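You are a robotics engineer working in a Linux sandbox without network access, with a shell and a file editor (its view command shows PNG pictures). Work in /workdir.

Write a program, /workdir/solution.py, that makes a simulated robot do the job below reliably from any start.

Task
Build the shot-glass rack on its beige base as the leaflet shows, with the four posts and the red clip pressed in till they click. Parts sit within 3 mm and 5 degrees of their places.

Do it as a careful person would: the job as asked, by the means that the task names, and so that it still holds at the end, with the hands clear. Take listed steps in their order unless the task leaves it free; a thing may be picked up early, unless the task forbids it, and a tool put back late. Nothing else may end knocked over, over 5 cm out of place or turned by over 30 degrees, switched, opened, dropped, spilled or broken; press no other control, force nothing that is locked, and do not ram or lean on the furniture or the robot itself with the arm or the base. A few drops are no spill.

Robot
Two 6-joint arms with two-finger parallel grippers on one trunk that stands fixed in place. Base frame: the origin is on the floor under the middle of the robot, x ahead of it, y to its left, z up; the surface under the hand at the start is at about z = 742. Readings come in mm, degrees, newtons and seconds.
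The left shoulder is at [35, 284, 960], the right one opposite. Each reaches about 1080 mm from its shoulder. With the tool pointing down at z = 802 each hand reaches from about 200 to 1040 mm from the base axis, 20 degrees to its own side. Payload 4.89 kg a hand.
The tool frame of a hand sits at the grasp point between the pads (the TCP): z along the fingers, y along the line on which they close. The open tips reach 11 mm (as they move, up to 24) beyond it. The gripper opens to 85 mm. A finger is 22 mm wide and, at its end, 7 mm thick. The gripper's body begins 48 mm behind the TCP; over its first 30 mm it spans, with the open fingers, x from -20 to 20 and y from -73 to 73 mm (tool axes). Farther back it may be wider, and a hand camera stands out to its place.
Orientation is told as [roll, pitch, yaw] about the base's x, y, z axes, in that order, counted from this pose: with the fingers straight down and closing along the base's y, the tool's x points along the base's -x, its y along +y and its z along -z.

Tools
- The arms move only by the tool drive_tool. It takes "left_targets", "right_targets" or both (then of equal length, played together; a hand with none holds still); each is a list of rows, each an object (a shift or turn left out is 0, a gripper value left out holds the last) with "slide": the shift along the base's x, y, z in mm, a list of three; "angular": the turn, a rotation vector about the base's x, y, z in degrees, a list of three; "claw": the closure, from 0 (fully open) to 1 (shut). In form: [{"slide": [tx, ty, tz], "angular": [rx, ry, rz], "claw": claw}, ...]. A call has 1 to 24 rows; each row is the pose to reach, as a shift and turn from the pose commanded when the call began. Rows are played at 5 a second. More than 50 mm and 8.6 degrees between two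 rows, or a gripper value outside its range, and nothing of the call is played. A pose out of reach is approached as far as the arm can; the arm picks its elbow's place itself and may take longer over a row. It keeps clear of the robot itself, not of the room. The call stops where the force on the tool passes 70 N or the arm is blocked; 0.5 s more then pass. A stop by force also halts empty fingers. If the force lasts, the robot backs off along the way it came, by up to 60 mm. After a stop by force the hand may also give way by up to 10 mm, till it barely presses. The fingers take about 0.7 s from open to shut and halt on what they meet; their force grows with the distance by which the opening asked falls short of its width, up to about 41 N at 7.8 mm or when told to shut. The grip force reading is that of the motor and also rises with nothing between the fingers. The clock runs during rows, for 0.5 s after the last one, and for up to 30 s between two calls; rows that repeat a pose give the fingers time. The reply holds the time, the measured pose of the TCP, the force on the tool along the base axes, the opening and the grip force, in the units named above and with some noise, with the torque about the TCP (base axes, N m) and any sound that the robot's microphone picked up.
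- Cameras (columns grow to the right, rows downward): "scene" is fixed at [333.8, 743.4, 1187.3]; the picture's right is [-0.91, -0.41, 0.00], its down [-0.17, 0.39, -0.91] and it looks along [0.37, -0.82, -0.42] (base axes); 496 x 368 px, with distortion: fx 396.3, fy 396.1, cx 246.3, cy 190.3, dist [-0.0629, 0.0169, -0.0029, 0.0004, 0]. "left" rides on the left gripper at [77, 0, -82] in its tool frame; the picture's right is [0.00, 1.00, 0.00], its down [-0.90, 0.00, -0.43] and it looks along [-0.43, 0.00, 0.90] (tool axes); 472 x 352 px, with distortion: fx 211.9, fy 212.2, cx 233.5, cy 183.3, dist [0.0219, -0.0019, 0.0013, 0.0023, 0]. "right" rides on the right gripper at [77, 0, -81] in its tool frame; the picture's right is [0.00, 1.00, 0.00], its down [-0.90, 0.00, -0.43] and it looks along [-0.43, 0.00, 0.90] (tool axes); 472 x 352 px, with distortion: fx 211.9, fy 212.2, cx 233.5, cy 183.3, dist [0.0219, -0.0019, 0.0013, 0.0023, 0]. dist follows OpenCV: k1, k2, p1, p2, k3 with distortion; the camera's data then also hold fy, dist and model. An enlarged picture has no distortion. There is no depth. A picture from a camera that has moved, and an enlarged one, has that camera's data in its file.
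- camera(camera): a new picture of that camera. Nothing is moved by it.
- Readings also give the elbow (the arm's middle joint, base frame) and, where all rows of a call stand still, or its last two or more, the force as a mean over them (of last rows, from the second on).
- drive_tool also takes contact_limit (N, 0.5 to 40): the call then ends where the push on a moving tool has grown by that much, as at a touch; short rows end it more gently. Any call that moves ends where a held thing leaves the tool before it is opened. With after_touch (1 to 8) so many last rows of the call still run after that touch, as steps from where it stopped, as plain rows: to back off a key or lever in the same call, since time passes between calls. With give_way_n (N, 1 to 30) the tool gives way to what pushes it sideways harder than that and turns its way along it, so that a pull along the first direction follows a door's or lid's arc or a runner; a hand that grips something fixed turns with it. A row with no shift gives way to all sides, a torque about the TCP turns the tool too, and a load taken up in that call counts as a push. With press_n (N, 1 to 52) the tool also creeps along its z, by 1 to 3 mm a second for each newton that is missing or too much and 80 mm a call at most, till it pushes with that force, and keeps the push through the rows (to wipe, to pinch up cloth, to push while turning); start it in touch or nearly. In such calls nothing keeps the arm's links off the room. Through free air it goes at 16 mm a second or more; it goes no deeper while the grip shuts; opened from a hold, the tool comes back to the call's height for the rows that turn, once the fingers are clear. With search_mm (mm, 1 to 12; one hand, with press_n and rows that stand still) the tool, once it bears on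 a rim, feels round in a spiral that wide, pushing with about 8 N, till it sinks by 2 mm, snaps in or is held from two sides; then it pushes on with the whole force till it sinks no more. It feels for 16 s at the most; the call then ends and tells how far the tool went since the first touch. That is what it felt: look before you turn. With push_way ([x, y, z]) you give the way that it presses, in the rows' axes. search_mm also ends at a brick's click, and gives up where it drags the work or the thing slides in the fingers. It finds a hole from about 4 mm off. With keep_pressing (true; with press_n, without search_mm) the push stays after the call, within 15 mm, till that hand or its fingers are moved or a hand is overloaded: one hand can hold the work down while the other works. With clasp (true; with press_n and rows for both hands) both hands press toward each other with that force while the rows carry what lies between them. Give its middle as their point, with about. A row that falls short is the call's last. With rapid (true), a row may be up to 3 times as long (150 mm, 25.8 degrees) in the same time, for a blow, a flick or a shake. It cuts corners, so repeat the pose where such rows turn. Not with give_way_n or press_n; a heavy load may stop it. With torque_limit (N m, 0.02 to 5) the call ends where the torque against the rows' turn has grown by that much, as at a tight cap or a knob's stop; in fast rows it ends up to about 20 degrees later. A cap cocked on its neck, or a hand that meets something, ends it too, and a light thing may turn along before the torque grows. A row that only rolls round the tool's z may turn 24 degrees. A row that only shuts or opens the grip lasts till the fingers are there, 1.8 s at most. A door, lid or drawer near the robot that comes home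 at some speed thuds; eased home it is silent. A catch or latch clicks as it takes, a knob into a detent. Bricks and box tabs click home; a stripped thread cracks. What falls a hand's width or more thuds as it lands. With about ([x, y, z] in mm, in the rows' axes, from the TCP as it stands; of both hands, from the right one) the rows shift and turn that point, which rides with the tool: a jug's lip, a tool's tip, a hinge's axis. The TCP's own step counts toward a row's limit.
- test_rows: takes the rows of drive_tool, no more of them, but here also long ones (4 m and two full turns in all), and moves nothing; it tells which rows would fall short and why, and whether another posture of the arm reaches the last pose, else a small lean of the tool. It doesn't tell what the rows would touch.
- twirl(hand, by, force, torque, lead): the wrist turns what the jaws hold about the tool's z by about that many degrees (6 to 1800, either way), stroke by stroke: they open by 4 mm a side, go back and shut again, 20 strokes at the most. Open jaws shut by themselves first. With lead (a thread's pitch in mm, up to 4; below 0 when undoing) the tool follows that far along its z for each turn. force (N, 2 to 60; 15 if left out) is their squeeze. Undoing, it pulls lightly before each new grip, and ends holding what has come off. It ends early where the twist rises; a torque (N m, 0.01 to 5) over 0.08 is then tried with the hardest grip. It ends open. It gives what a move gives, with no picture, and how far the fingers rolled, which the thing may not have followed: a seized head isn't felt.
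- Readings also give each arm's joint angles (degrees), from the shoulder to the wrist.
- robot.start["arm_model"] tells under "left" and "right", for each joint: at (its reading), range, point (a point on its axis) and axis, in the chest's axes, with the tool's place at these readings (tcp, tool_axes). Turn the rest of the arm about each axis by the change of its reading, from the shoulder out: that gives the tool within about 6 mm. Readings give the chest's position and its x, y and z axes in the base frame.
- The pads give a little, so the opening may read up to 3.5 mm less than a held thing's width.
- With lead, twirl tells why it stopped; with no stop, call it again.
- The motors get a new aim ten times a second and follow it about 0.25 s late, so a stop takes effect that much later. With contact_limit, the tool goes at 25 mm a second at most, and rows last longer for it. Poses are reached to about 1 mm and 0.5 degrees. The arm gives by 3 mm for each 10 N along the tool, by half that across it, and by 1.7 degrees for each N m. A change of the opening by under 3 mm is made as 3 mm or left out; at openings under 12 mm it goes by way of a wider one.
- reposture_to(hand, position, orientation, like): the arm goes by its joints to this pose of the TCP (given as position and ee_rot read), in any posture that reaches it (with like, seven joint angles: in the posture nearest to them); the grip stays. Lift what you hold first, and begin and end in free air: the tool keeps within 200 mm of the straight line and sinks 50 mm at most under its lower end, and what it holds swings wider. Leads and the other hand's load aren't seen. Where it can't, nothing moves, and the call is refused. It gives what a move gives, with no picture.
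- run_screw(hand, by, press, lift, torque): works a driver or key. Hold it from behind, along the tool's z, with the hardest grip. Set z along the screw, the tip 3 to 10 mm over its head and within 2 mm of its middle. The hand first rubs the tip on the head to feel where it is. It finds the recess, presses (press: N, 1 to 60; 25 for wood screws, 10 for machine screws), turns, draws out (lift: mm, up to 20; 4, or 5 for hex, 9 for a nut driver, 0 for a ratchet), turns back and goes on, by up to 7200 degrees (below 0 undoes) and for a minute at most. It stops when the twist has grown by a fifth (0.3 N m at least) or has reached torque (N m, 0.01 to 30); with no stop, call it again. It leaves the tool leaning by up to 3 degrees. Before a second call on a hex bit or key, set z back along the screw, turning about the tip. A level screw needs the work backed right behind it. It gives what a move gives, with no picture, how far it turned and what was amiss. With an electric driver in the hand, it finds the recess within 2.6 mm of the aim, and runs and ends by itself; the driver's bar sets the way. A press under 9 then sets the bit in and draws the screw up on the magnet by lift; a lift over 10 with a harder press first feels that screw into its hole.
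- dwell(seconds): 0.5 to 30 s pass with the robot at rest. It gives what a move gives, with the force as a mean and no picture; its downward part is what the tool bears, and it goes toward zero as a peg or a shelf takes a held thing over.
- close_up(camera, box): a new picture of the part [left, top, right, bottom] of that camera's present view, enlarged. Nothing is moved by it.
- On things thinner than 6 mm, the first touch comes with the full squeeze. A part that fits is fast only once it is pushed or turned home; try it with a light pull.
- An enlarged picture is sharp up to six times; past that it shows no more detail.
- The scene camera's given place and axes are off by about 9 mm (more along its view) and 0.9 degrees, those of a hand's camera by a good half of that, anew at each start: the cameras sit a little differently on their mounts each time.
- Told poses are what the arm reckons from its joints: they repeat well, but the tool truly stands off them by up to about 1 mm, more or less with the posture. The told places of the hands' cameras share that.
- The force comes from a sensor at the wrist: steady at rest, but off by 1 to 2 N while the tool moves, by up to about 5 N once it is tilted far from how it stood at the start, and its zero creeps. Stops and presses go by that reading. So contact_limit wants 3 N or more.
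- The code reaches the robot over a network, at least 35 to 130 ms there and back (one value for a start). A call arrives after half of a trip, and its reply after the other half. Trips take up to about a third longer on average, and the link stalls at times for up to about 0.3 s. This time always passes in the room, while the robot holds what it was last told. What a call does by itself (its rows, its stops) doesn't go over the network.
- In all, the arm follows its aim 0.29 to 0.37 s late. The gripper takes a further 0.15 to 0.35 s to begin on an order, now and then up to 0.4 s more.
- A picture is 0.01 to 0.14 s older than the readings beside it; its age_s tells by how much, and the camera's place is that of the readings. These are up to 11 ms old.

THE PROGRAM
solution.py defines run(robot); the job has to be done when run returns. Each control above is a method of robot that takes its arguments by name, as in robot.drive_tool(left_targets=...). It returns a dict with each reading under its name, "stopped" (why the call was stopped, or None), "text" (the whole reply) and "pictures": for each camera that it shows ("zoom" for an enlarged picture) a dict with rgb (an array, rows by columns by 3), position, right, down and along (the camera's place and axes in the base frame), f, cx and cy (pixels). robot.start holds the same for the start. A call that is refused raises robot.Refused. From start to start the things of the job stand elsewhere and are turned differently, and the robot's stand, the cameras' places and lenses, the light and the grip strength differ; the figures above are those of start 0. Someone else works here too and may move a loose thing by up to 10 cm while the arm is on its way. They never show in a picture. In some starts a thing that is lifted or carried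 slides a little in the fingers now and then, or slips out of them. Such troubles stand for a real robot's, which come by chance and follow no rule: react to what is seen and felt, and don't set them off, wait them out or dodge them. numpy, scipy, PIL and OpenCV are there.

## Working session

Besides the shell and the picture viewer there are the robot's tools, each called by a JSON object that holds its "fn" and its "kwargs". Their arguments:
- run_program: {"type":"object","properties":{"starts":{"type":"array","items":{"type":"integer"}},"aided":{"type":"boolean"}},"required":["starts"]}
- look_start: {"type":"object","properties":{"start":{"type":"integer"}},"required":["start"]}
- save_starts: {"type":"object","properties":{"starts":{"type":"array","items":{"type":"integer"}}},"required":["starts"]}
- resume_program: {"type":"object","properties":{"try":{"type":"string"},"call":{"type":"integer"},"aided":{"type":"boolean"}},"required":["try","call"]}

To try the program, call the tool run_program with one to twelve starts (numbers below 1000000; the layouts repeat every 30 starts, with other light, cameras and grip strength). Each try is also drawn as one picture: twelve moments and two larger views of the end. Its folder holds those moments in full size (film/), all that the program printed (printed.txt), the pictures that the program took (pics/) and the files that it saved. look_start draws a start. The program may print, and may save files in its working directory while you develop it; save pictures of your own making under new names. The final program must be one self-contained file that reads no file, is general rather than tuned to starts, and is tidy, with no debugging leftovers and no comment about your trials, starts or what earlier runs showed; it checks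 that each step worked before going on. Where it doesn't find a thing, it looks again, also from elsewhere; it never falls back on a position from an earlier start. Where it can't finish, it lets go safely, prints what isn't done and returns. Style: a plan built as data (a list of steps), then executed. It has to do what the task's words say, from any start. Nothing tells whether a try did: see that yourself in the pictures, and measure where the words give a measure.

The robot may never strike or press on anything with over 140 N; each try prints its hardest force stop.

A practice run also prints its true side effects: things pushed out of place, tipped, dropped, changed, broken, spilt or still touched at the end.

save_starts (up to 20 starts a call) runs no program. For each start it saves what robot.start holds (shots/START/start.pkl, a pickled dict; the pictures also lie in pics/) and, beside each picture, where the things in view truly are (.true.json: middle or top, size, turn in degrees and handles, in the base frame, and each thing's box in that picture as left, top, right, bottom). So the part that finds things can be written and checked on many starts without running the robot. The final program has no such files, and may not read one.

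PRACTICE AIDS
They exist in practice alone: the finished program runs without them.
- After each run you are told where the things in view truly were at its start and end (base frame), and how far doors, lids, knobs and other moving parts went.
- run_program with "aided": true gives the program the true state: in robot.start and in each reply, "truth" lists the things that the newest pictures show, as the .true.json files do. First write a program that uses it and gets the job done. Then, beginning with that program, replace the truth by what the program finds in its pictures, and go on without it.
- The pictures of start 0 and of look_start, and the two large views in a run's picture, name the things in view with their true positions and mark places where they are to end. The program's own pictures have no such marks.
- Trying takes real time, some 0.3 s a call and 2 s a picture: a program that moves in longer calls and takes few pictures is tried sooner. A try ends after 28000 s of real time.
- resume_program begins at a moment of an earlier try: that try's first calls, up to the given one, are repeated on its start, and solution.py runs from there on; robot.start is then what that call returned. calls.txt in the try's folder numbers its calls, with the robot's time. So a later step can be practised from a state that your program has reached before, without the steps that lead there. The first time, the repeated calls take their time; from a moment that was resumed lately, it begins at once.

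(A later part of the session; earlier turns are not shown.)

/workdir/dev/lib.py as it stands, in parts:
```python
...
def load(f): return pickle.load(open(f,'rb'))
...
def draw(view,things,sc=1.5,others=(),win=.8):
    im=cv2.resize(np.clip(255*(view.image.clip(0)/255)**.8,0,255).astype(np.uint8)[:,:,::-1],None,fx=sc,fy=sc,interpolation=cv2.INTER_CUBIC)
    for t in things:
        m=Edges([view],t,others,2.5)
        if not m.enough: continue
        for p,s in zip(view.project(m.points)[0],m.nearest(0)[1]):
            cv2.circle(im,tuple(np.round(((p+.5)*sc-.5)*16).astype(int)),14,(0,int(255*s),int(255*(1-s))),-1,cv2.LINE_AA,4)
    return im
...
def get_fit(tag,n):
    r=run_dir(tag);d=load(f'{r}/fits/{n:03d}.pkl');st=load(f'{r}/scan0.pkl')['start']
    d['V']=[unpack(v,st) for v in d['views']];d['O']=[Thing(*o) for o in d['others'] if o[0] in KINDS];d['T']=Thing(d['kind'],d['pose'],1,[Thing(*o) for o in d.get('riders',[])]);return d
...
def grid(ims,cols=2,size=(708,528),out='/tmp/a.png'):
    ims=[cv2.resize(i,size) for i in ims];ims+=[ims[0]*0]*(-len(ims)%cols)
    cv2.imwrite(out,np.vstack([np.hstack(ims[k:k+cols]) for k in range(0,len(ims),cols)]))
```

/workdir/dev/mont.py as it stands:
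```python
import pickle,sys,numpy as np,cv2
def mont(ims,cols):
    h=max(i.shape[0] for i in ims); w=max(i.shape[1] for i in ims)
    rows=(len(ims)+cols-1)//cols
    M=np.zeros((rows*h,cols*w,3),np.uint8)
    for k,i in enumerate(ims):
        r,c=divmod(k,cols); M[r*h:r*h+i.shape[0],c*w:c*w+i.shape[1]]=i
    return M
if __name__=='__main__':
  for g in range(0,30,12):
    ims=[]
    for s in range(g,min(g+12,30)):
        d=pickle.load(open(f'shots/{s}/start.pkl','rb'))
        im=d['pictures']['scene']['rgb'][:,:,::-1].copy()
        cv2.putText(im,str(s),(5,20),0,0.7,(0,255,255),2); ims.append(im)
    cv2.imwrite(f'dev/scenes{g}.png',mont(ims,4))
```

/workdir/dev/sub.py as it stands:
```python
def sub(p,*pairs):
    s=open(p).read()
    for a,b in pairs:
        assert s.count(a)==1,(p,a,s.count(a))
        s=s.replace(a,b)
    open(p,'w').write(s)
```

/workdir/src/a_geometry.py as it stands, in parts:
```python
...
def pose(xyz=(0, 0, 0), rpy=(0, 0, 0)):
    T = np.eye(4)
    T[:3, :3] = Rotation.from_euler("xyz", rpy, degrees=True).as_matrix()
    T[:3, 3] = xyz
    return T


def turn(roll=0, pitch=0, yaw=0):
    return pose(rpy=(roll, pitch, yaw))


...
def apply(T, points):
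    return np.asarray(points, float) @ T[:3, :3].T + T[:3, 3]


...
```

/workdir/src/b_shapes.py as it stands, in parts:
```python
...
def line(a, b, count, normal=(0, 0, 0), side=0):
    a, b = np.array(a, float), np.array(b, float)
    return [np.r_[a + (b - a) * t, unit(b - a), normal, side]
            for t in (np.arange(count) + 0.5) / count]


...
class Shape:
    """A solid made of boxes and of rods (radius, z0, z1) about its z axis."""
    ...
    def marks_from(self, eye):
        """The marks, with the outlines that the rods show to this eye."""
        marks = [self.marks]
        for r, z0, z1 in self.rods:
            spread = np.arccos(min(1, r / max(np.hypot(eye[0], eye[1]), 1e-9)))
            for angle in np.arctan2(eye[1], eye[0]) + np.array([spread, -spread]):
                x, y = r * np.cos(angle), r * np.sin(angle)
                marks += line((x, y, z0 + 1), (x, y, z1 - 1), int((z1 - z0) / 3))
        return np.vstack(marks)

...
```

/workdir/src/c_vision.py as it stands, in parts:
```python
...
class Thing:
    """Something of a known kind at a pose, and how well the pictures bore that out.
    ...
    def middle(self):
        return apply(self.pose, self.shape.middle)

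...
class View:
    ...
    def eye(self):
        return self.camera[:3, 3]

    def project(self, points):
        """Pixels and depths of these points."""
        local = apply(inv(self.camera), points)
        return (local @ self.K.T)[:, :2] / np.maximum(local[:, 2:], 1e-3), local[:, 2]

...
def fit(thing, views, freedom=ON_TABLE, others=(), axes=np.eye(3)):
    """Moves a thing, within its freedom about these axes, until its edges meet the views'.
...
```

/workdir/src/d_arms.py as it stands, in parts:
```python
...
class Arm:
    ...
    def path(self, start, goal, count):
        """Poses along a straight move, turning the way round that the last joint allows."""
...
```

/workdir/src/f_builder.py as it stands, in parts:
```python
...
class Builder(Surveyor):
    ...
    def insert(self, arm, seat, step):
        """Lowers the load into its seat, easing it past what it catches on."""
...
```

```bash
cd /workdir && ls runs | tail -30 && grep -h -c "examine" runs/015_*/log.txt; grep "fit.* examine" runs/015_*/log.txt | cut -c1-170; cat dev/t13.py dev/t21.py
```

```text
012_start16
012_start17
012_start18
012_start19
012_start20
012_start21
013_start12
013_start14
013_start16
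013_start17
013_start19
013_start3
013_start4
013_start8
014_start10
014_start11
014_start13
014_start15
014_start17
014_start18
014_start19
014_start2
015_start20
015_start21
015_start22
015_start23
015_start24
015_start25
015_start26
015_start27
0
9
0
2
22
8
3
3
runs/015_start21/log.txt:  147 #79   fit002 examine long divider q 0.60 [ 1.6  0.2  0.   0.  -0.   0.1]
runs/015_start21/log.txt:  147 #79   fit003 examine long divider q 0.48 [ 1.  -0.2  0.  -0.  -0.   0. ]
runs/015_start21/log.txt:  488 #277   fit057 examine clip q 0.55 [ 0.3  0.8 -0.   0.  -0.  -2. ]
runs/015_start21/log.txt:  584 #325   fit066 examine post q 0.48 [ 6.2 -2.8  0.  -0.  -0.   2.1]
runs/015_start21/log.txt:  584 #325   fit067 examine post q 0.31 [-4.6  1.2 -0.   0.   0.   1.5]
runs/015_start23/log.txt:  400 #223   fit053 examine short divider q 0.88 [-0.6  0.4  0.   0.   0.  -0.6]
runs/015_start24/log.txt:  205 #113   fit022 examine short divider q 0.85 [-1.  -0.4 -0.  -0.   0.   0.1]
runs/015_start24/log.txt:  205 #113   fit023 examine short divider q 0.87 [ 2.9  0.4 -0.  -0.   0.   0.1]
runs/015_start24/log.txt:  358 #203   fit042 examine short divider q 0.70 [ 0.  0. -0.  0.  0.  0.]
runs/015_start24/log.txt:  358 #203   fit043 examine short divider q 0.89 [-0.2 -0.  -0.  -0.   0.  -0.1]
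runs/015_start24/log.txt:  494 #282   fit065 examine post q 0.41 [-0.9  0.9  0.  -0.  -0.   0. ]
runs/015_start24/log.txt:  494 #282   fit066 examine post q 0.25 [-0.8  0.9  0.  -0.  -0.   0. ]
runs/015_start24/log.txt:  494 #282   fit067 examine post q 0.53 [-5.1  0.9  0.  -0.   0.   5.1]
runs/015_start24/log.txt:  591 #320   fit068 examine post q 0.15 [-0.5  0.7  0.  -0.  -0.  -0. ]
runs/015_start24/log.txt:  591 #320   fit069 examine post q 0.34 [-0.7  0.2  0.   0.  -0.   0. ]
runs/015_start24/log.txt:  875 #457   fit104 examine post q 0.10 [ 0.7  3.1  0.   0.   0.  -5.9]
runs/015_start24/log.txt: 1352 #644   fit163 examine post q 0.19 [ 2.7  5.3  0.   0.  -0.   0. ]
runs/015_start24/log.txt: 1832 #881   fit189 examine long rail q 0.55 [-0.3  0.5  0.  -0.  -0.   0.1]
runs/015_start25/log.txt:  495 #268   fit063 examine post q 0.89 [ 0.1  0.1  0.  -0.  -0.   0.1]
runs/015_start25/log.txt:  588 #306   fit064 examine post q 0.94 [ 0.3 -0.3  0.  -0.  -0.   0.1]
runs/015_start25/log.txt:  674 #344   fit065 examine post q 0.89 [ 0.1 -0.5  0.  -0.  -0.   0.1]
runs/015_start25/log.txt: 1013 #526   fit098 examine long rail q 0.82 [-1.   0.4  0.  -0.  -0.   0.1]
runs/015_start26/log.txt:  210 #121   fit028 examine short divider q 0.79 [ 1.3  1.2 -0.  -0.   0.   0.2]
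runs/015_start26/log.txt:  210 #121   fit029 examine short divider q 0.78 [-0.4  0.3 -0.  -0.   0.  -0.2]
runs/015_start27/log.txt:  922 #486   fit106 examine short rail q 0.98 [-0.4 -0.2 -0.  -0.   0.  -0.1]
runs/015_start27/log.txt:  922 #486   fit107 examine short rail q 0.92 [ 0.4 -0.5 -0.  -0.  -0.   0. ]
exec(open('/workdir/dev/lib.py').read())
import collections
# re-run recorded fits
res=collections.defaultdict(list)
for r in sorted(glob.glob('/workdir/runs/%s_start*'%sys.argv[1])):
    tag=r.split('/')[-1]
    for f in sorted(glob.glob(r+'/fits/*.pkl')):
        n=int(f[-7:-4]);d=load(f)
        if d['who'] not in sys.argv[2].split(',') or not any(k in d['kind'] for k in sys.argv[3].split(',')): continue
        d=get_fit(tag,n);T=d['T']
        t=fit(T,d['V'],d['freedom'],d['O'],d['axes'])
        m=norm(t.corners()-T.corners(),axis=1).max()
        txt='%s/%d %.2f(%.1f)'%(tag[9:],n,t.quality,m)
        if d['who']=='seated_part':
            alt=[fit(T.moved(pose(T.middle)@np.block([[d['axes'],np.zeros((3,1))],[np.zeros((1,3)),1]])@from_vector(np.array(s,float))@inv(pose(T.middle)@np.block([[d['axes'],np.zeros((3,1))],[np.zeros((1,3)),1]]))),d['V'],d['freedom'],d['O'],d['axes']) for s in SLIDES_UP[1:]]
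            alt=[a.quality for a in alt if norm(a.corners()-T.corners(),axis=1).max()>4]
            txt+='~%.2f'%max(alt,default=0)
        res[d['who'],d['kind']].append((t.quality,txt))
for k,v in res.items():
    v.sort();print(k,len(v),'median %.2f'%v[len(v)//2][0],' '.join(x[1] for x in v[:int(sys.argv[4]) if len(sys.argv)>4 else 9]))
# offline survey on saved scans: t21.py tag:n ...
from lib import *
from multiprocessing import Pool
NAME={'corner post':'post'}
def one(a):
    tag,n=a.split(':');t0=time.time()
    d=get_scan(tag,int(n));b=Builder(types.SimpleNamespace(start=d['start']))
    b.rack=d['K'][0];b.rack.riders=tuple(Thing(*o) for o in d['seated']);b.table=load(f'{run_dir(tag)}/scan0.pkl')['known'][0][1][2,3];b.scan=lambda:d['V'];b.settle_doubts=lambda k:None
    b.survey(PLAN[min(15,len(d['seated']))])
    out=[];used=set()
    for t in d['truth']:
        k=NAME.get(t['name'],t['name'])
        if k not in KINDS: continue
        c=[x for x in b.things if x.kind==k and norm(x.middle-t['centre'])<6]
        if c: used.add(id(c[0]))
        if not c: out.append(f"MISS {k} {t['centre']} t{t['tilt']}")
        elif c[0].quality<.5: out.append(f"low {k} {c[0].quality:.2f}")
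    for x in b.loose:
        if x.kind in NAME.values() or 'rail' in x.kind or x.kind.endswith('divider'):
            if id(x) not in used: out.append(f'FALSE {x.kind} {x.middle[:2].round()} {x.quality:.2f}')
    K={x.kind:x for x in b.loose}
    fx=' '.join(f'{k[:4]}{K[k].pose[:2,3].round().astype(int)}{100*K[k].quality:.0f}' if k in K else 'no-'+k for k in('leaflet','neighbour','post holder','clip'))
    if n=='0': pickle.dump([(t.kind,t.pose) for t in b.things],open(f'dev/known{int(tag.split("start")[1])%30}.pkl','wb'))
    return f'{a} {time.time()-t0:.0f}s {fx} | '+'; '.join(out)
if __name__=='__main__':
    with Pool(2,maxtasksperchild=3) as p:
        for r in p.imap(one,sys.argv[1:]): print(r,flush=True)
```

```bash
cd /workdir && cat > dev/t26.py <<'EOF'
# per-view fits for the recorded examines
from lib import *
for r in sorted(glob.glob('/workdir/runs/015_start*')):
    tag=r.split('/')[-1]
    for f in sorted(glob.glob(r+'/fits/*.pkl')):
        n=int(f[-7:-4]);d=load(f)
        if d['who']!='examine': continue
        d=get_fit(tag,n);T=d['T']
        J=Thing(T.kind,d['out'])
        fs=[fit(J,[v],others=d['O']) for v in d['V']]
        fz=fit(J,d['V'],np.array([5,5,2,.5,.5,8]),others=d['O'])
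        print(tag[9:],n,T.kind,J.middle.round(),' '.join('%.2f%s'%(t.quality,(t.middle-J.middle)[:2].round(1)) for t in fs),'free z %.2f %.1f'%(fz.quality,fz.middle[2]-J.middle[2]))
EOF
python3 dev/t26.py
```

```text
21 2 long divider [ 612. -106.  771.] 0.83[-1.3  0.1] 0.73[ 0.1 -0.1] 0.82[-1.3 -0.6] free z 0.73 1.2
21 3 long divider [ 642. -168.  771.] 0.65[-1.3  0.2] 0.79[ 0.1 -0.1] 0.57[-0.2 -0.1] free z 0.83 1.1
21 57 clip [929. -76. 751.] 0.82[-0.3 -0.1] 0.88[1.5 0.1] 0.74[ 0.3 -0.7] free z 0.72 1.7
21 66 post [986. -49. 751.] 0.58[ 0.2 -2.6] 0.58[5.9 1.2] 0.76[-6.1  1.7] free z 0.58 -1.4
21 67 post [993. -55. 751.] 0.67[-2.   3.3] 0.65[-1.3  0.3] 0.71[-2.   0.1] free z 0.38 0.5
23 53 short divider [ 606. -257.  771.] 0.83[ 0. -0.] 0.83[-0.1  0.2] 0.75[ 0.1 -0.3] free z 0.89 0.2
24 22 short divider [ 667. -208.  771.] 0.75[0.1 0.1] 0.83[0.4 0.5] 0.71[-0.1 -0.2] free z 0.86 -0.1
24 23 short divider [ 681. -275.  771.] 0.83[-0. -0.] 0.69[0.1 0.2] 0.83[ 0.  -0.3] free z 0.88 -0.3
24 42 short divider [ 681. -275.  771.] 0.66[-0.4 -0.2] 0.75[0.1 0.2] 0.76[-0.2 -0.3] free z 0.71 -0.1
24 43 short divider [ 674. -208.  771.] 0.83[-0.1 -0. ] 0.73[-1.1  0. ] 0.83[ 0.2 -0.4] free z 0.90 -0.2
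24 65 post [782. 193. 783.] 0.67[ 0.2 -1.7] 0.88[0.2 0.1] 0.78[-0.5 -0.2] free z 0.40 0.8
24 66 post [781. 143. 783.] 0.93[ 0.1 -1.6] 0.89[0.1 0. ] 0.89[-0.5 -0.2] free z 0.32 0.8
24 67 post [825. 114. 751.] 0.86[-0.  -1.5] 0.82[0.4 0.1] 0.86[-0.6 -0.1] free z 0.47 1.3
24 68 post [809. 301. 751.] 0.93[ 0.4 -1.3] 0.80[ 0.1 -0. ] 0.93[-0.1  0. ] free z 0.08 0.2
24 69 post [782. 192. 783.] 0.93[ 0.5 -1.2] 0.89[ 0.2 -0.1] 0.93[-0.1  0. ] free z 0.36 0.3
24 104 post [519. 275. 751.] 0.36[ 3.6 -4.7] 0.00[0. 0.] 0.18[-0.6  0.2] free z 0.14 -0.2
24 163 post [680.  41. 806.] 0.38[-0.7 -2.2] 0.24[-2.9  0.4] 0.50[-0.3 -0.2] free z 0.32 -0.5
24 189 long rail [590. 318. 749.] 0.80[ 0.3 -0.9] 0.81[0.4 0.2] 0.77[-0.2  0. ] free z 0.55 0.1
25 63 post [762.  16. 751.] 0.93[ 0.2 -0.1] 0.83[ 0.1 -0. ] 0.92[-0.3  0.1] free z 0.92 0.2
25 64 post [762.  11. 751.] 0.92[ 0.2 -0.1] 0.92[ 0.1 -0. ] 0.92[-0.4  0.1] free z 0.94 0.3
25 65 post [762. -13. 751.] 0.91[ 0.1 -0.2] 0.81[ 0.2 -0. ] 0.91[-0.2  0.2] free z 0.86 0.4
25 98 long rail [550. 274. 749.] 0.75[ 0.6 -0.1] 0.89[0.2 0. ] 0.79[-0.4  0. ] free z 0.79 -0.6
26 28 short divider [ 642. -253.  771.] 0.77[-0.2  0. ] 0.71[0.4 0. ] 0.83[ 0.3 -0.5] free z 0.78 -0.1
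26 29 short divider [ 616. -190.  771.] 0.75[-0.1  0. ] 0.69[0.  0.1] 0.74[ 0.2 -0.4] free z 0.87 -0.3
27 106 short rail [619. 287. 749.] 0.95[-0.  -0.2] 0.95[0.  0.1] 0.94[-0.   0.1] free z 0.98 -0.2
27 107 short rail [608. 380. 749.] 0.86[-0.1 -0.2] 0.95[0.  0.1] 0.95[0. 0.] free z 0.92 0.0
```

```bash
cd /workdir && cat > dev/t27.py <<'EOF'
# twin test on recorded fits
from lib import *
import collections
from multiprocessing import Pool
def twin(t):
    c=np.array([0,0,32.]) if t.kind=='post' else t.shape.middle
    return Thing(t.kind,t.pose@pose(c)@turn(roll=180)@pose(-c))
def one(tag):
    res=[]
    for f in sorted(glob.glob(f'/workdir/runs/{tag}/fits/*.pkl')):
        n=int(f[-7:-4]);d=load(f)
        if d['who'] not in ('pick','measure_load') or d['kind']=='clip': continue
        d=get_fit(tag,n);J=Thing(d['kind'],d['out'])
        a=fit(J,d['V'],d['freedom'],d['O'],d['axes']);b=fit(twin(J),d['V'],d['freedom'],d['O'],d['axes'])
        res.append((d['who'],d['kind'],b.quality-a.quality,'%s/%d %.2f~%.2f'%(tag[2:3]+tag[9:],n,a.quality,b.quality)))
    return res
if __name__=='__main__':
    R=collections.defaultdict(list)
    with Pool(2) as p:
        for res in p.imap(one,[r.split('/')[-1] for r in sorted(glob.glob('/workdir/runs/01[45]_start*'))]):
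            for w,k,dq,txt in res: R[w,k].append((-dq,txt))
    for k,v in sorted(R.items()):
        v.sort();print(k,len(v),'median %.2f'%v[len(v)//2][0],' '.join(x[1] for x in v[:12]))
EOF
time python3 dev/t27.py
```

```text
('measure_load', 'long divider') 61 median 0.39 524/11 0.69~0.44 527/4 0.67~0.42 410/4 0.67~0.42 527/11 0.68~0.43 521/7 0.70~0.44 418/11 0.67~0.40 521/10 0.71~0.42 410/11 0.73~0.44 526/7 0.72~0.41 413/4 0.75~0.43 525/21 0.71~0.37 526/10 0.71~0.38
('measure_load', 'long rail') 32 median 0.44 419/100 0.60~0.44 524/196 0.65~0.43 524/193 0.66~0.40 42/105 0.74~0.43 413/92 0.74~0.40 520/107 0.81~0.45 521/102 0.77~0.39 527/94 0.82~0.42 526/101 0.78~0.37 418/104 0.80~0.39 521/105 0.82~0.39 42/98 0.74~0.32
('measure_load', 'post') 126 median 0.19 527/59 0.44~0.68 524/142 0.43~0.56 524/112 0.48~0.59 524/130 0.38~0.47 524/106 0.55~0.63 524/149 0.48~0.55 524/121 0.26~0.34 524/115 0.18~0.23 524/124 0.57~0.63 524/118 0.55~0.60 524/100 0.51~0.55 525/90 0.45~0.49
('measure_load', 'short divider') 74 median 0.34 524/47 0.57~0.44 524/54 0.61~0.44 524/27 0.55~0.38 418/46 0.60~0.40 521/52 0.61~0.40 418/49 0.65~0.44 415/42 0.66~0.44 525/45 0.65~0.43 524/37 0.60~0.38 42/42 0.61~0.38 413/49 0.61~0.37 526/33 0.61~0.37
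('measure_load', 'short rail') 36 median 0.42 524/223 0.82~0.54 522/118 0.85~0.56 523/123 0.84~0.52 417/115 0.83~0.50 42/118 0.84~0.48 527/111 0.85~0.47 42/112 0.82~0.45 525/116 0.89~0.51 413/112 0.85~0.47 522/111 0.88~0.50 42/115 0.83~0.44 526/122 0.84~0.44
('pick', 'long divider') 50 median 0.83 522/1 0.00~0.00 410/1 0.42~0.00 527/8 0.59~0.00 527/15 0.67~0.00 521/1 0.71~0.00 521/14 0.71~0.00 521/21 0.71~0.00 521/4 0.71~0.00 522/11 0.71~0.00 522/18 0.71~0.00 524/8 0.73~0.00 413/1 0.77~0.00
('pick', 'long rail') 30 median 0.42 524/190 0.69~0.75 524/200 0.71~0.73 524/188 0.71~0.68 527/91 0.81~0.53 522/94 0.82~0.52 527/98 0.69~0.40 522/101 0.82~0.52 413/89 0.78~0.41 520/104 0.84~0.46 418/101 0.74~0.36 526/98 0.81~0.43 42/95 0.71~0.31
('pick', 'post') 82 median 0.11 524/146 0.19~0.59 524/105 0.67~0.79 42/77 0.29~0.41 415/96 0.26~0.36 521/82 0.05~0.11 415/92 0.29~0.32 524/178 0.45~0.47 524/180 0.67~0.67 526/83 0.67~0.67 415/95 0.32~0.31 415/90 0.44~0.44 415/78 0.78~0.77
('pick', 'short divider') 76 median 0.83 411/58 0.81~0.54 411/61 0.80~0.53 411/57 0.87~0.56 411/56 0.88~0.56 411/63 0.87~0.54 411/59 0.87~0.53 411/62 0.86~0.52 411/55 0.87~0.52 411/60 0.86~0.50 415/29 0.42~0.00 523/45 0.42~0.00 526/47 0.42~0.00
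('pick', 'short rail') 30 median 0.34 413/116 0.88~0.77 413/103 0.95~0.79 524/220 0.95~0.79 527/115 0.95~0.77 523/120 0.95~0.75 527/105 0.95~0.74 527/108 0.95~0.74 521/123 0.95~0.71 524/207 0.95~0.71 419/124 0.95~0.70 42/122 0.94~0.68 42/109 0.93~0.64
real	0m33.423s
user	1m0.038s
sys	0m2.525s
```

```bash
cd /workdir && cat dev/lg.sh dev/tr.sh; grep -n "" runs/015_start25/log.txt | sed -n '/#2[4-9][0-9] /,/#35[0-9] /p' | cut -c1-210 | head -60
```

```text
#!/bin/bash
# lg.sh run_start from to [width]
awk -v a=$2 -v b=$3 '{n=substr($2,2)+0; if(n>=a && n<=b) print}' /workdir/runs/$1/log.txt | grep -v "rack_views base q 0.[6-9]" | cut -c1-${4:-200}
#!/bin/bash
# tr.sh runtag : troubles per start
for d in /workdir/runs/$1_start*; do echo "== $(basename $d) $(tail -1 $d/log.txt)"; grep -E "TROUBLE|left the tool|thud|Error|GAVE|swayed|clicked False" $d/log.txt | cut -c1-${2:-130} | head -${3:-9}; done
157:  453 #240 survey post
158:  463 #260 find_lost
159:  463 #260 examine post
160:  495 #268   fit063 examine post q 0.89 [ 0.1  0.1  0.  -0.  -0.   0.1]
161:  495 #268 lost post False [761.7  16.8 750.9] 0.77 [-0.  1.  0.] [([761.0, 16.0, 752.0], 90, -90.0)]
162:  495 #268 base [592.5 103.1 740.9] 0.57 dhol 78 (518 -176); llea 100 (894 69); lrai 76 (619 265); lrai 60 (553 373); nnei 100 (715 625); ppos 79 (744 151); ppos 78 (740 358); ppos 62 (679 -241); ppos 100 (
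163:  495 #268   route post [740.4 357.5 750.9] 0.78 7.1 left0 w20 open32 > right0
164:  495 #268   route post [ 678.9 -241.1  750.9] 0.62 6.0 right0 w20 open32 > left0
165:  495 #268   route post [762.   16.4 750.9] 1 18.8 right20 w11 open18 > left0
166:  495 #268   route [0.  4.9 0. ] post [762.   16.4 750.9] 1 29.0 right20 w20 open32 > left0
167:  495 #268   route [0.  8.4 0. ] post [762.   16.4 750.9] 1 34.8 right0 w20 open27 > left0
168:  495 #268   route [-0.  -4.9  0. ] post [762.   16.4 750.9] 1 12.0 right0 w11 open23 > left0
169:  495 #268   route [-0.  -8.4  0. ] post [762.   16.4 750.9] 1 7.9 right0 w20 open32 > left0
170:  495 #268   route [ -0.1 -14.    0. ] post [762.   16.4 750.9] 1 6.5 right0 w20 open32 > left0
171:  495 #268 nudge  9.98 [762.1  23.4 784.7] [ -0.1 -28.    0. ] True
172:  520 #269     L {} 1.00 gap 0.00 F [0.0, -0.4, 0.0] z 1099.80 
173:  529 #271     L {'contact_limit': 12}  gap 0.00 F [-0.8, -0.1, 1.1] z 810.00 
174:  533 #272     L {'contact_limit': 3}  gap 0.00 F [-0.6, 0.0, 0.7] z 785.10 stopped in row 15 (left hand): touch
175:  537 #273     L {'press_n': 4}  gap 0.00 F [-0.9, 0.0, 4.1] z 785.40 
176:  548 #278 survey post
177:  557 #298 find_lost
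178:  557 #298 examine post
179:  588 #306   fit064 examine post q 0.94 [ 0.3 -0.3  0.  -0.  -0.   0.1]
180:  588 #306 lost post False [762.   16.4 750.9] 1 [-0.  1.  0.] [([761.0, 11.0, 752.0], 90, -90.0)]
181:  588 #306 base [593.  102.8 740.9] 0.65 dhol 89 (519 -175); llea 100 (894 69); lrai 76 (620 265); lrai 65 (554 371); nnei 100 (715 625); ppos 80 (744 152); ppos 78 (679 -241); ppos 72 (740 358); ppos 100 (
182:  588 #306   route post [ 678.7 -240.7  750.9] 0.78 6.0 right0 w20 open32 > left0
183:  588 #306   route post [740.3 357.6 750.9] 0.72 7.1 left0 w20 open32 > right0
184:  588 #306   route post [762.1  11.3 750.9] 1 12.3 right0 w11 open23 > left0
185:  588 #306   route [0.  4.9 0. ] post [762.1  11.3 750.9] 1 19.1 right20 w11 open18 > left0
186:  588 #306   route [0.  8.4 0. ] post [762.1  11.3 750.9] 1 27.5 right20 w11 open18 > left0
187:  588 #306   route [-0.  -4.9  0. ] post [762.1  11.3 750.9] 1 7.5 right0 w20 open32 > left0
188:  588 #306   route [-0.  -8.4  0. ] post [762.1  11.3 750.9] 1 6.7 right0 w20 open32 > left0
189:  588 #306   route [ -0. -14.   0.] post [762.1  11.3 750.9] 1 6.0 right0 w20 open32 > left0
190:  588 #306 nudge  9.52 [762.1  18.3 784.7] [ -0.1 -28.    0. ] True
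191:  606 #307     L {} 1.00 gap 0.00 F [-0.2, -0.4, 0.1] z 1100.20 
192:  615 #309     L {'contact_limit': 12}  gap 0.00 F [-0.6, 0.0, 0.4] z 810.50 
193:  619 #310     L {'contact_limit': 3}  gap 0.00 F [-0.6, 0.4, 0.7] z 785.00 stopped in row 16 (left hand): touch
194:  624 #311     L {'press_n': 4}  gap 0.00 F [-1.1, 0.3, 4.6] z 785.50 
195:  634 #316 survey post
196:  644 #336 find_lost
197:  644 #336 examine post
198:  674 #344   fit065 examine post q 0.89 [ 0.1 -0.5  0.  -0.  -0.   0.1]
199:  674 #344 lost post False [762.1  11.3 750.9] 1 [-0.  1.  0.] [([761.0, -13.0, 752.0], 90, -90.0)]
200:  674 #344 base [592.9 102.6 740.9] 0.66 dhol 86 (519 -175); llea 100 (894 69); lrai 74 (620 265); lrai 69 (554 373); nnei 100 (715 625); ppos 84 (744 151); ppos 79 (740 358); ppos 63 (678 -241); ppos 100 (
201:  674 #344   route post [740.  357.5 750.9] 0.79 7.1 left0 w20 open32 > right0
202:  674 #344   route post [ 678.5 -240.6  750.9] 0.63 6.0 right0 w20 open32 > left0
203:  674 #344   route post [761.8 -12.8 750.9] 1 6.0 right0 w20 open32 > left0
204:  674 #344 pick post 
205:  687 #347     R {'contact_limit': 12}  gap 32.00 F [0.1, 0.0, 0.9] z 835.80 
206:  687 #348   fit066 pick post q 0.80 [ 0.2 -0.   0.   0.   0.  -0.1]
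207:  691 #350     R {'contact_limit': 5}  gap 32.00 F [0.4, -0.1, 0.5] z 766.90 
```

```bash
cd /workdir && dev/lg.sh 015_start25 486 535 200 | head -40; dev/lg.sh 015_start24 842 905 200 | head -40
```

```text
  957 #489     L {'contact_limit': 12}  gap 32.00 F [-0.5, -0.2, -0.3] z 837.90 
  957 #490   fit097 pick long rail q 0.77 [ 0.  -0.3 -0.  -0.  -0.  -0.1]
  961 #492     L {'contact_limit': 5}  gap 32.00 F [0.3, -0.2, 0.3] z 784.10 stopped in row 10 (left hand): touch
  961 #492 TROUBLE the fingers met something on their way to the long rail
  971 #498 survey long rail
  983 #518 find_lost
  983 #518 examine long rail
 1013 #526   fit098 examine long rail q 0.82 [-1.   0.4  0.  -0.  -0.   0.1]
 1013 #526 lost long rail False [619.5 264.9 748.9] 0.74 [-0. -0.  1.] []
 1013 #526 base [592.7 102.8 741. ] 0.55 dhol 78 (518 -176); llea 100 (894 69); lrai 61 (553 373); lrai 100 (550 274); nnei 100 (715 625); phol 81 (744 126); srai 84 (686 428); srai 71 (544 318);
 1013 #526   route long rail [550.4 274.5 748.9] 1 5.0 right0 w22 open33  right0
 1013 #526 pick long rail 
 1029 #530     R {'contact_limit': 12}  gap 32.80 F [0.5, -0.4, 1.3] z 836.90 
 1029 #531   fit099 pick long rail q 0.81 [-0.4 -1.3 -0.   0.  -0.  -0.1]
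 1034 #533     R {'contact_limit': 5}  gap 32.80 F [0.5, -0.3, 1.4] z 767.00 
 1035 #534     R {} 1.00 gap 22.00 F [0.5, -0.5, 1.6] z 767.10 
 1037 #535 place  long rail
 1782 #844     L {'contact_limit': 12}  gap 32.60 F [0.4, -0.4, -0.2] z 836.20 
 1782 #845   fit188 pick long rail q 0.71 [ 0.4 -0.7 -0.   0.   0.  -0. ]
 1786 #847     L {'contact_limit': 5}  gap 32.60 F [-0.1, -0.1, 0.1] z 780.50 stopped in row 11 (left hand): touch
 1786 #847 TROUBLE the fingers met something on their way to the long rail
 1796 #853 survey long rail
 1806 #873 find_lost
 1806 #873 examine long rail
 1832 #881   fit189 examine long rail q 0.55 [-0.3  0.5  0.  -0.  -0.   0.1]
 1832 #881 lost long rail False [665.3 328.5 749. ] 0.75 [-0.  0.  1.] []
 1832 #881 base [588.1 156.3 741. ] 0.65 dhol 74 (661 -175); llea 100 (947 90); lrai 74 (727 424); lrai 100 (590 318); nnei 100 (764 673); phol 81 (782 167); srai 75 (655 372); srai 72 (655 476);
 1832 #881   route long rail [590.2 318.4 749. ] 1 5.3 left10 w22 open33  left0
 1832 #881   route [17.5  0.2  0. ] long rail [590.2 318.4 749. ] 1 5.3 left0 w22 open33  left0
 1832 #881   route [30.   0.4  0. ] long rail [590.2 318.4 749. ] 1 5.2 left0 w22 open33  left0
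 1832 #881   route [50.   0.7  0. ] long rail [590.2 318.4 749. ] 1 5.2 left0 w22 open33  left0
 1832 #881   route [-0.2 17.5  0. ] long rail [590.2 318.4 749. ] 1 7.2 left0 w22 open33  left0
 1832 #881   route [-17.5  -0.2   0. ] long rail [590.2 318.4 749. ] 1 5.2 left10 w22 open33  left0
 1832 #881   route [-30.   -0.4   0. ] long rail [590.2 318.4 749. ] 1 5.2 left10 w22 open33  left0
 1832 #881   route [-50.   -0.7   0. ] long rail [590.2 318.4 749. ] 1 7.0 right0 w22 open33  right0
 1832 #881   route [  0.2 -17.5   0. ] long rail [590.2 318.4 749. ] 1 12.8 left10 w22 open33  left0
 1832 #881 pick long rail 
 1857 #884     L {'contact_limit': 12}  gap 33.30 F [-0.2, -0.9, 0.0] z 838.20 
 1857 #885   fit190 pick long rail q 0.67 [ 0.   0.1 -0.  -0.   0.   0. ]
 1862 #887     L {'contact_limit': 5}  gap 33.30 F [-0.1, -0.2, 0.1] z 768.00 
 1863 #888     L {} 1.00 gap 23.70 F [-0.3, -0.3, 0.4] z 768.00 
 1865 #889 place  long rail
 1871 #892     L {'contact_limit': 12}  gap 23.70 F [0.0, 0.5, -0.5] z 883.50 
 1875 #895   fit193 measure_load long rail q 0.70 [-0.8 -0.2  0.6 -5.5 -0.1  0.3]
 1877 #898   fit196 measure_load long rail q 0.59 [-0.1  0.3  0.1 -0.2  0.1 -0.1]
 1881 #900     L {'contact_limit': 6}  gap 23.00 F [-0.2, 0.3, 0.8] z 851.10 
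 1881 #900 left [ 0.   0.4 -0.3 -0.  -0.3  0.2]
 1883 #904   fit199 seated_part long rail q 0.85 [0.4 0.1 0.4 0.3 0.1 0.1]
 1883 #904 seated 0.85 0.79 [-0.4  0.1 -0.4 -0.3  0.1 -0.1]
 1883 #904 pick long rail 
```

```bash
cd /workdir && cat > dev/t28.py <<'EOF'
from lib import *
def twin(t): return Thing(t.kind,t.pose@pose((0,0,64))@turn(roll=180))
ims=[]
for a in sys.argv[1:]:
    tag,n=a.split('/');tag='01%s_start%s'%(tag[0],tag[1:]);d=get_fit(tag,int(n));J=Thing(d['kind'],d['out'])
    for t in (J,twin(J)):
        r=fit(t,d['V'],d['freedom'],d['O'],d['axes'])
        im=np.hstack([cv2.resize(draw(v,[r],2,d['O']),(472*2//len(d['V']),352*2//len(d['V']))) for v in d['V']]);im=np.vstack([im,np.zeros((704-len(im),944,3),np.uint8)])
        cv2.putText(im,'%s %.2f'%(a,r.quality),(10,30),0,1,(0,255,255),2);ims.append(im)
grid(ims,4,(472,352))
EOF
python3 dev/t28.py 524/105 526/83 415/78 524/180 42/77 524/146
```

```text
(no output)
```

View /tmp/a.png

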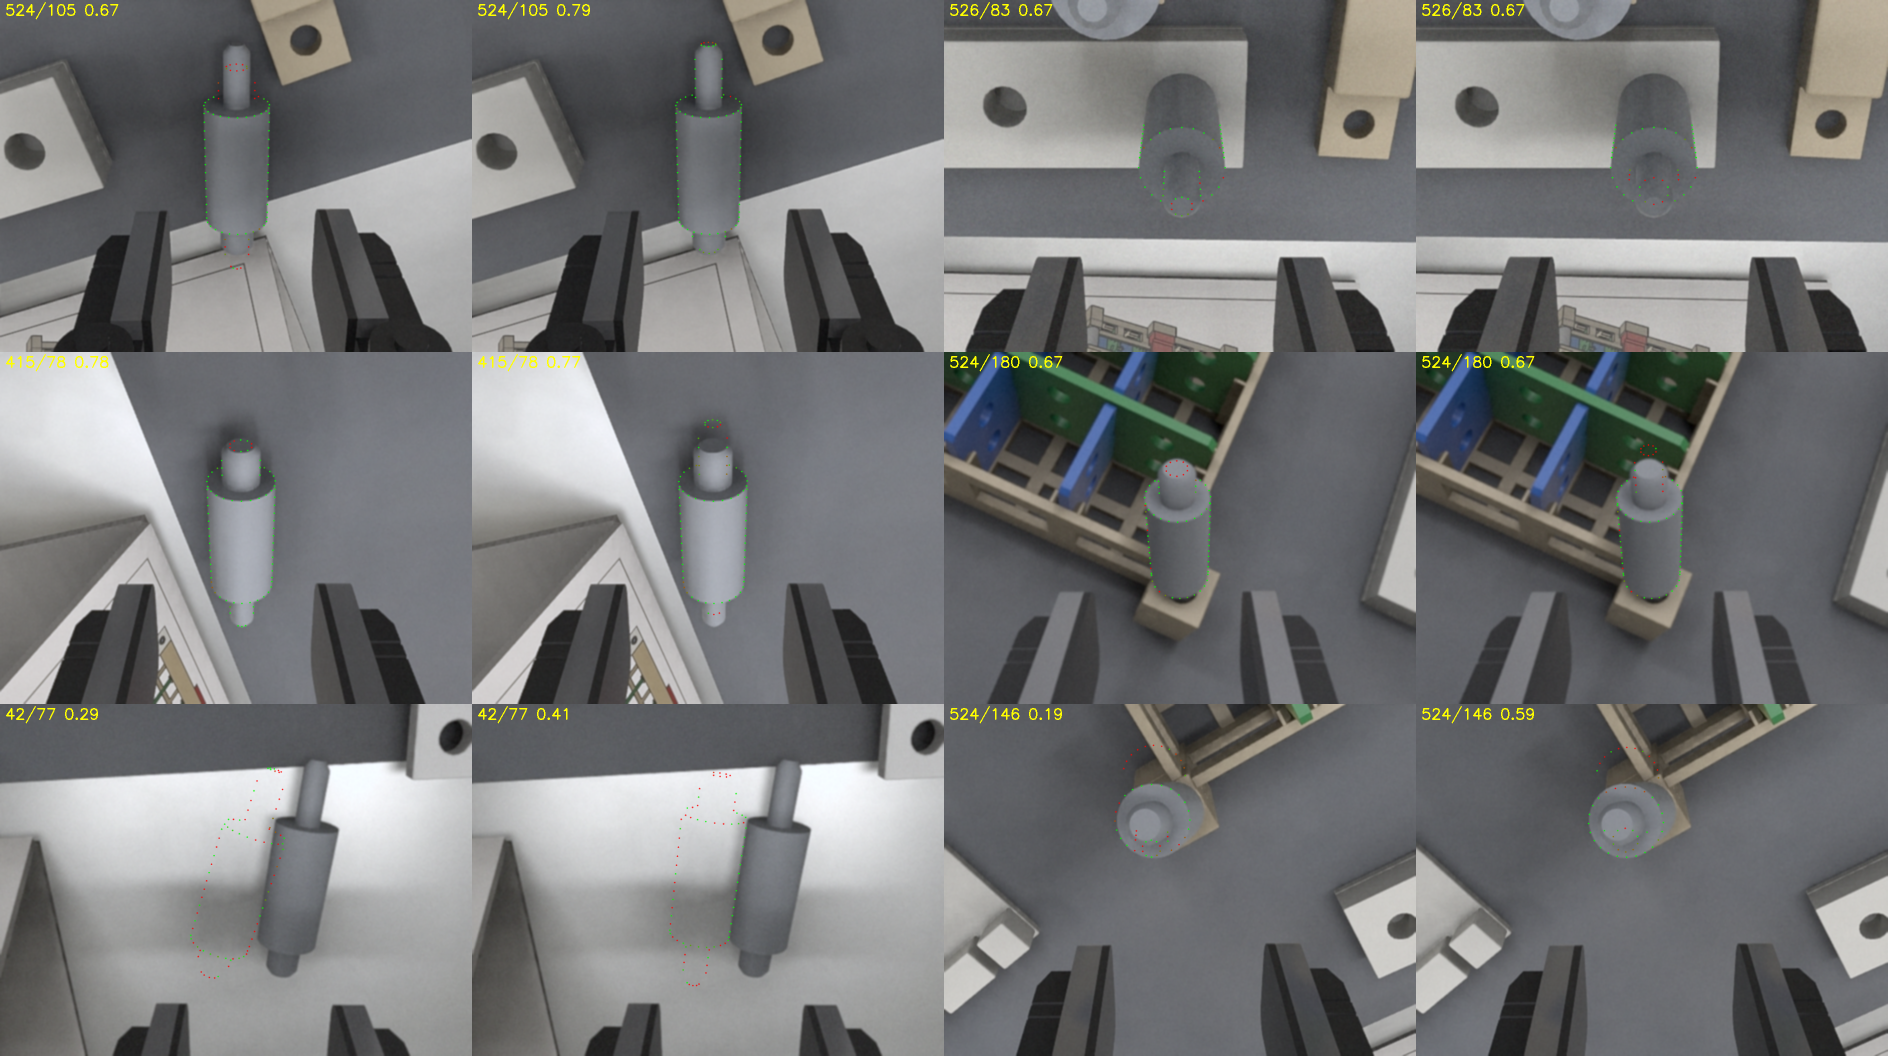

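```bash
cd /workdir && cat > dev/t29.py <<'EOF'
# twin test for posts with other mark densities
from lib import *
import collections
from multiprocessing import Pool
def twin(t): return Thing(t.kind,t.pose@pose((0,0,64))@turn(roll=180))
N=int(sys.argv[1])
def marks_from(self, eye):
    marks = [self.marks]
    for r, z0, z1 in self.rods:
        spread = np.arccos(min(1, r / max(np.hypot(eye[0], eye[1]), 1e-9)))
        for angle in np.arctan2(eye[1], eye[0]) + np.array([spread, -spread]):
            x, y = r * np.cos(angle), r * np.sin(angle)
            marks += line((x, y, z0 + 1), (x, y, z1 - 1), (N*(z1-z0>5) if r<10 else 13) if N else int((z1 - z0) / 3))
    return np.vstack(marks)
Shape.marks_from=marks_from
def one(tag):
    res=[]
    for f in sorted(glob.glob(f'/workdir/runs/{tag}/fits/*.pkl')):
        n=int(f[-7:-4]);d=load(f)
        if d['who'] not in ('pick','measure_load','seated_part','examine') or d['kind']!='post': continue
        if tag=='015_start24' and 100<=n<=181: continue
        d=get_fit(tag,n);J=Thing(d['kind'],d['out'])
        a=fit(J,d['V'],d['freedom'],d['O'],d['axes']);b=fit(twin(J),d['V'],d['freedom'],d['O'],d['axes'])
        res.append((d['who'],abs(J.pose[2,2])>.9,a.quality,b.quality,'%s/%d %.2f~%.2f'%(tag[2:3]+tag[9:],n,a.quality,b.quality)))
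    return res
if __name__=='__main__':
    R=collections.defaultdict(list)
    with Pool(2) as p:
        for res in p.imap(one,[r.split('/')[-1] for r in sorted(glob.glob('/workdir/runs/01[345]_start*'))]):
            for w,k,a,b,txt in res: R[w,bool(k)].append((a-b,a,txt))
    for k,v in sorted(R.items()):
        v.sort();print(k,len(v),'median margin %.2f'%v[len(v)//2][0],'q pct',np.percentile([x[1] for x in v],[5,25,50]),' '.join(x[2] for x in v[:8]))
EOF
for n in 0 9; do python3 dev/t29.py $n; done
```

```text
('examine', False) 7 median margin 0.12 q pct [0.22 0.38 0.53] 524/68 0.15~0.27 521/67 0.37~0.42 524/67 0.53~0.44 521/66 0.38~0.27 525/65 0.88~0.67 525/63 0.89~0.67 525/64 0.94~0.66
('examine', True) 3 median margin -0.01 q pct [0.25 0.29 0.34] 524/69 0.34~0.38 524/66 0.24~0.25 524/65 0.41~0.30
('measure_load', False) 62 median margin 0.14 q pct [0.44 0.58 0.64] 527/59 0.44~0.68 316/85 0.41~0.52 525/90 0.45~0.49 527/76 0.44~0.45 522/79 0.48~0.48 522/71 0.62~0.62 319/67 0.51~0.49 314/74 0.42~0.41
('measure_load', True) 96 median margin 0.23 q pct [0.55 0.64 0.69] 42/83 0.60~0.59 524/97 0.47~0.42 319/62 0.64~0.57 410/87 0.54~0.47 525/93 0.60~0.51 419/93 0.75~0.66 524/91 0.50~0.40 417/71 0.63~0.52
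('pick', False) 84 median margin 0.10 q pct [0.3  0.72 0.77] 42/77 0.29~0.41 415/96 0.26~0.36 521/82 0.05~0.11 312/84 0.44~0.48 317/89 0.75~0.78 34/72 0.03~0.03 415/90 0.44~0.44 415/78 0.78~0.77
('pick', True) 36 median margin 0.14 q pct [0.31 0.74 0.8 ] 415/92 0.29~0.32 526/83 0.67~0.67 415/95 0.32~0.31 526/69 0.77~0.73 42/78 0.33~0.29 413/68 0.83~0.77 523/69 0.81~0.72 312/77 0.82~0.73
('seated_part', True) 90 median margin 0.13 q pct [0.7  0.76 0.79] 38/73 0.65~0.61 312/91 0.75~0.71 417/65 0.72~0.66 410/90 0.70~0.64 319/73 0.80~0.73 526/89 0.79~0.72 520/96 0.75~0.67 317/69 0.77~0.69
('examine', False) 7 median margin 0.20 q pct [0.2  0.43 0.6 ] 524/68 0.12~0.41 521/66 0.38~0.45 521/67 0.48~0.41 524/67 0.60~0.41 525/65 0.89~0.55 525/63 0.89~0.54 525/64 0.94~0.54
('examine', True) 3 median margin -0.03 q pct [0.25 0.29 0.34] 524/69 0.34~0.40 524/66 0.24~0.27 524/65 0.48~0.28
('measure_load', False) 62 median margin 0.20 q pct [0.48 0.6  0.67] 527/59 0.48~0.66 522/79 0.47~0.54 314/74 0.48~0.48 316/85 0.47~0.46 415/71 0.54~0.52 419/74 0.58~0.54 33/86 0.64~0.58 319/67 0.56~0.48
('measure_load', True) 96 median margin 0.35 q pct [0.57 0.66 0.72] 413/85 0.45~0.41 525/93 0.59~0.49 34/77 0.55~0.41 413/78 0.66~0.52 524/97 0.51~0.36 419/93 0.73~0.56 410/87 0.54~0.36 42/83 0.62~0.44
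('pick', False) 84 median margin 0.16 q pct [0.34 0.72 0.77] 415/96 0.17~0.31 415/90 0.40~0.52 312/84 0.37~0.48 521/82 0.52~0.55 34/72 0.02~0.02 42/77 0.33~0.33 415/93 0.44~0.44 410/81 0.28~0.27
('pick', True) 36 median margin 0.15 q pct [0.31 0.72 0.78] 415/92 0.29~0.32 415/61 0.27~0.27 415/95 0.32~0.31 410/82 0.38~0.38 42/78 0.33~0.29 526/69 0.73~0.67 520/67 0.77~0.70 526/83 0.67~0.59
('seated_part', True) 90 median margin 0.24 q pct [0.72 0.76 0.79] 38/73 0.65~0.60 316/74 0.76~0.66 410/90 0.67~0.56 417/65 0.72~0.60 317/69 0.76~0.65 319/81 0.78~0.66 319/73 0.80~0.67 526/89 0.79~0.66
```

```bash
cd /workdir && python3 - <<'EOF'
import sys; sys.path.insert(0,'dev')
from sub import sub
sub('src/b_shapes.py',("""                marks += line((x, y, z0 + 1), (x, y, z1 - 1), int((z1 - z0) / 3))""","""                marks += line((x, y, z0 + 1), (x, y, z1 - 1), 12 * (z1 - z0 > 5))"""))
EOF
python3 dev/t28.py 527/59 522/79 314/74 316/85 && cp /tmp/a.png /tmp/b.png && cat > dev/t30.py <<'EOF'
from lib import *
ims=[]
for a in sys.argv[1:]:
    tag,n=a.split('/');tag='01%s_start%s'%(tag[0],tag[1:]);d=get_fit(tag,int(n));J=Thing(d['kind'],d['out'])
    r=fit(J,d['V'],d['freedom'],d['O'],d['axes']);v=d['V'][0]
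    im=draw(v,[r],5,d['O'])
    for z in (4,66):
        c=(v.project(apply(r.pose,[(0,0,z)]))[0][0]*5).astype(int);x,y=np.clip(c-200,0,None)
        ims.append(im[y:y+400,x:x+400])
grid(ims,4,(400,400))
EOF
python3 dev/t30.py 415/78 317/89 525/66 525/63 526/69 523/69
```

```text
(no output)
```

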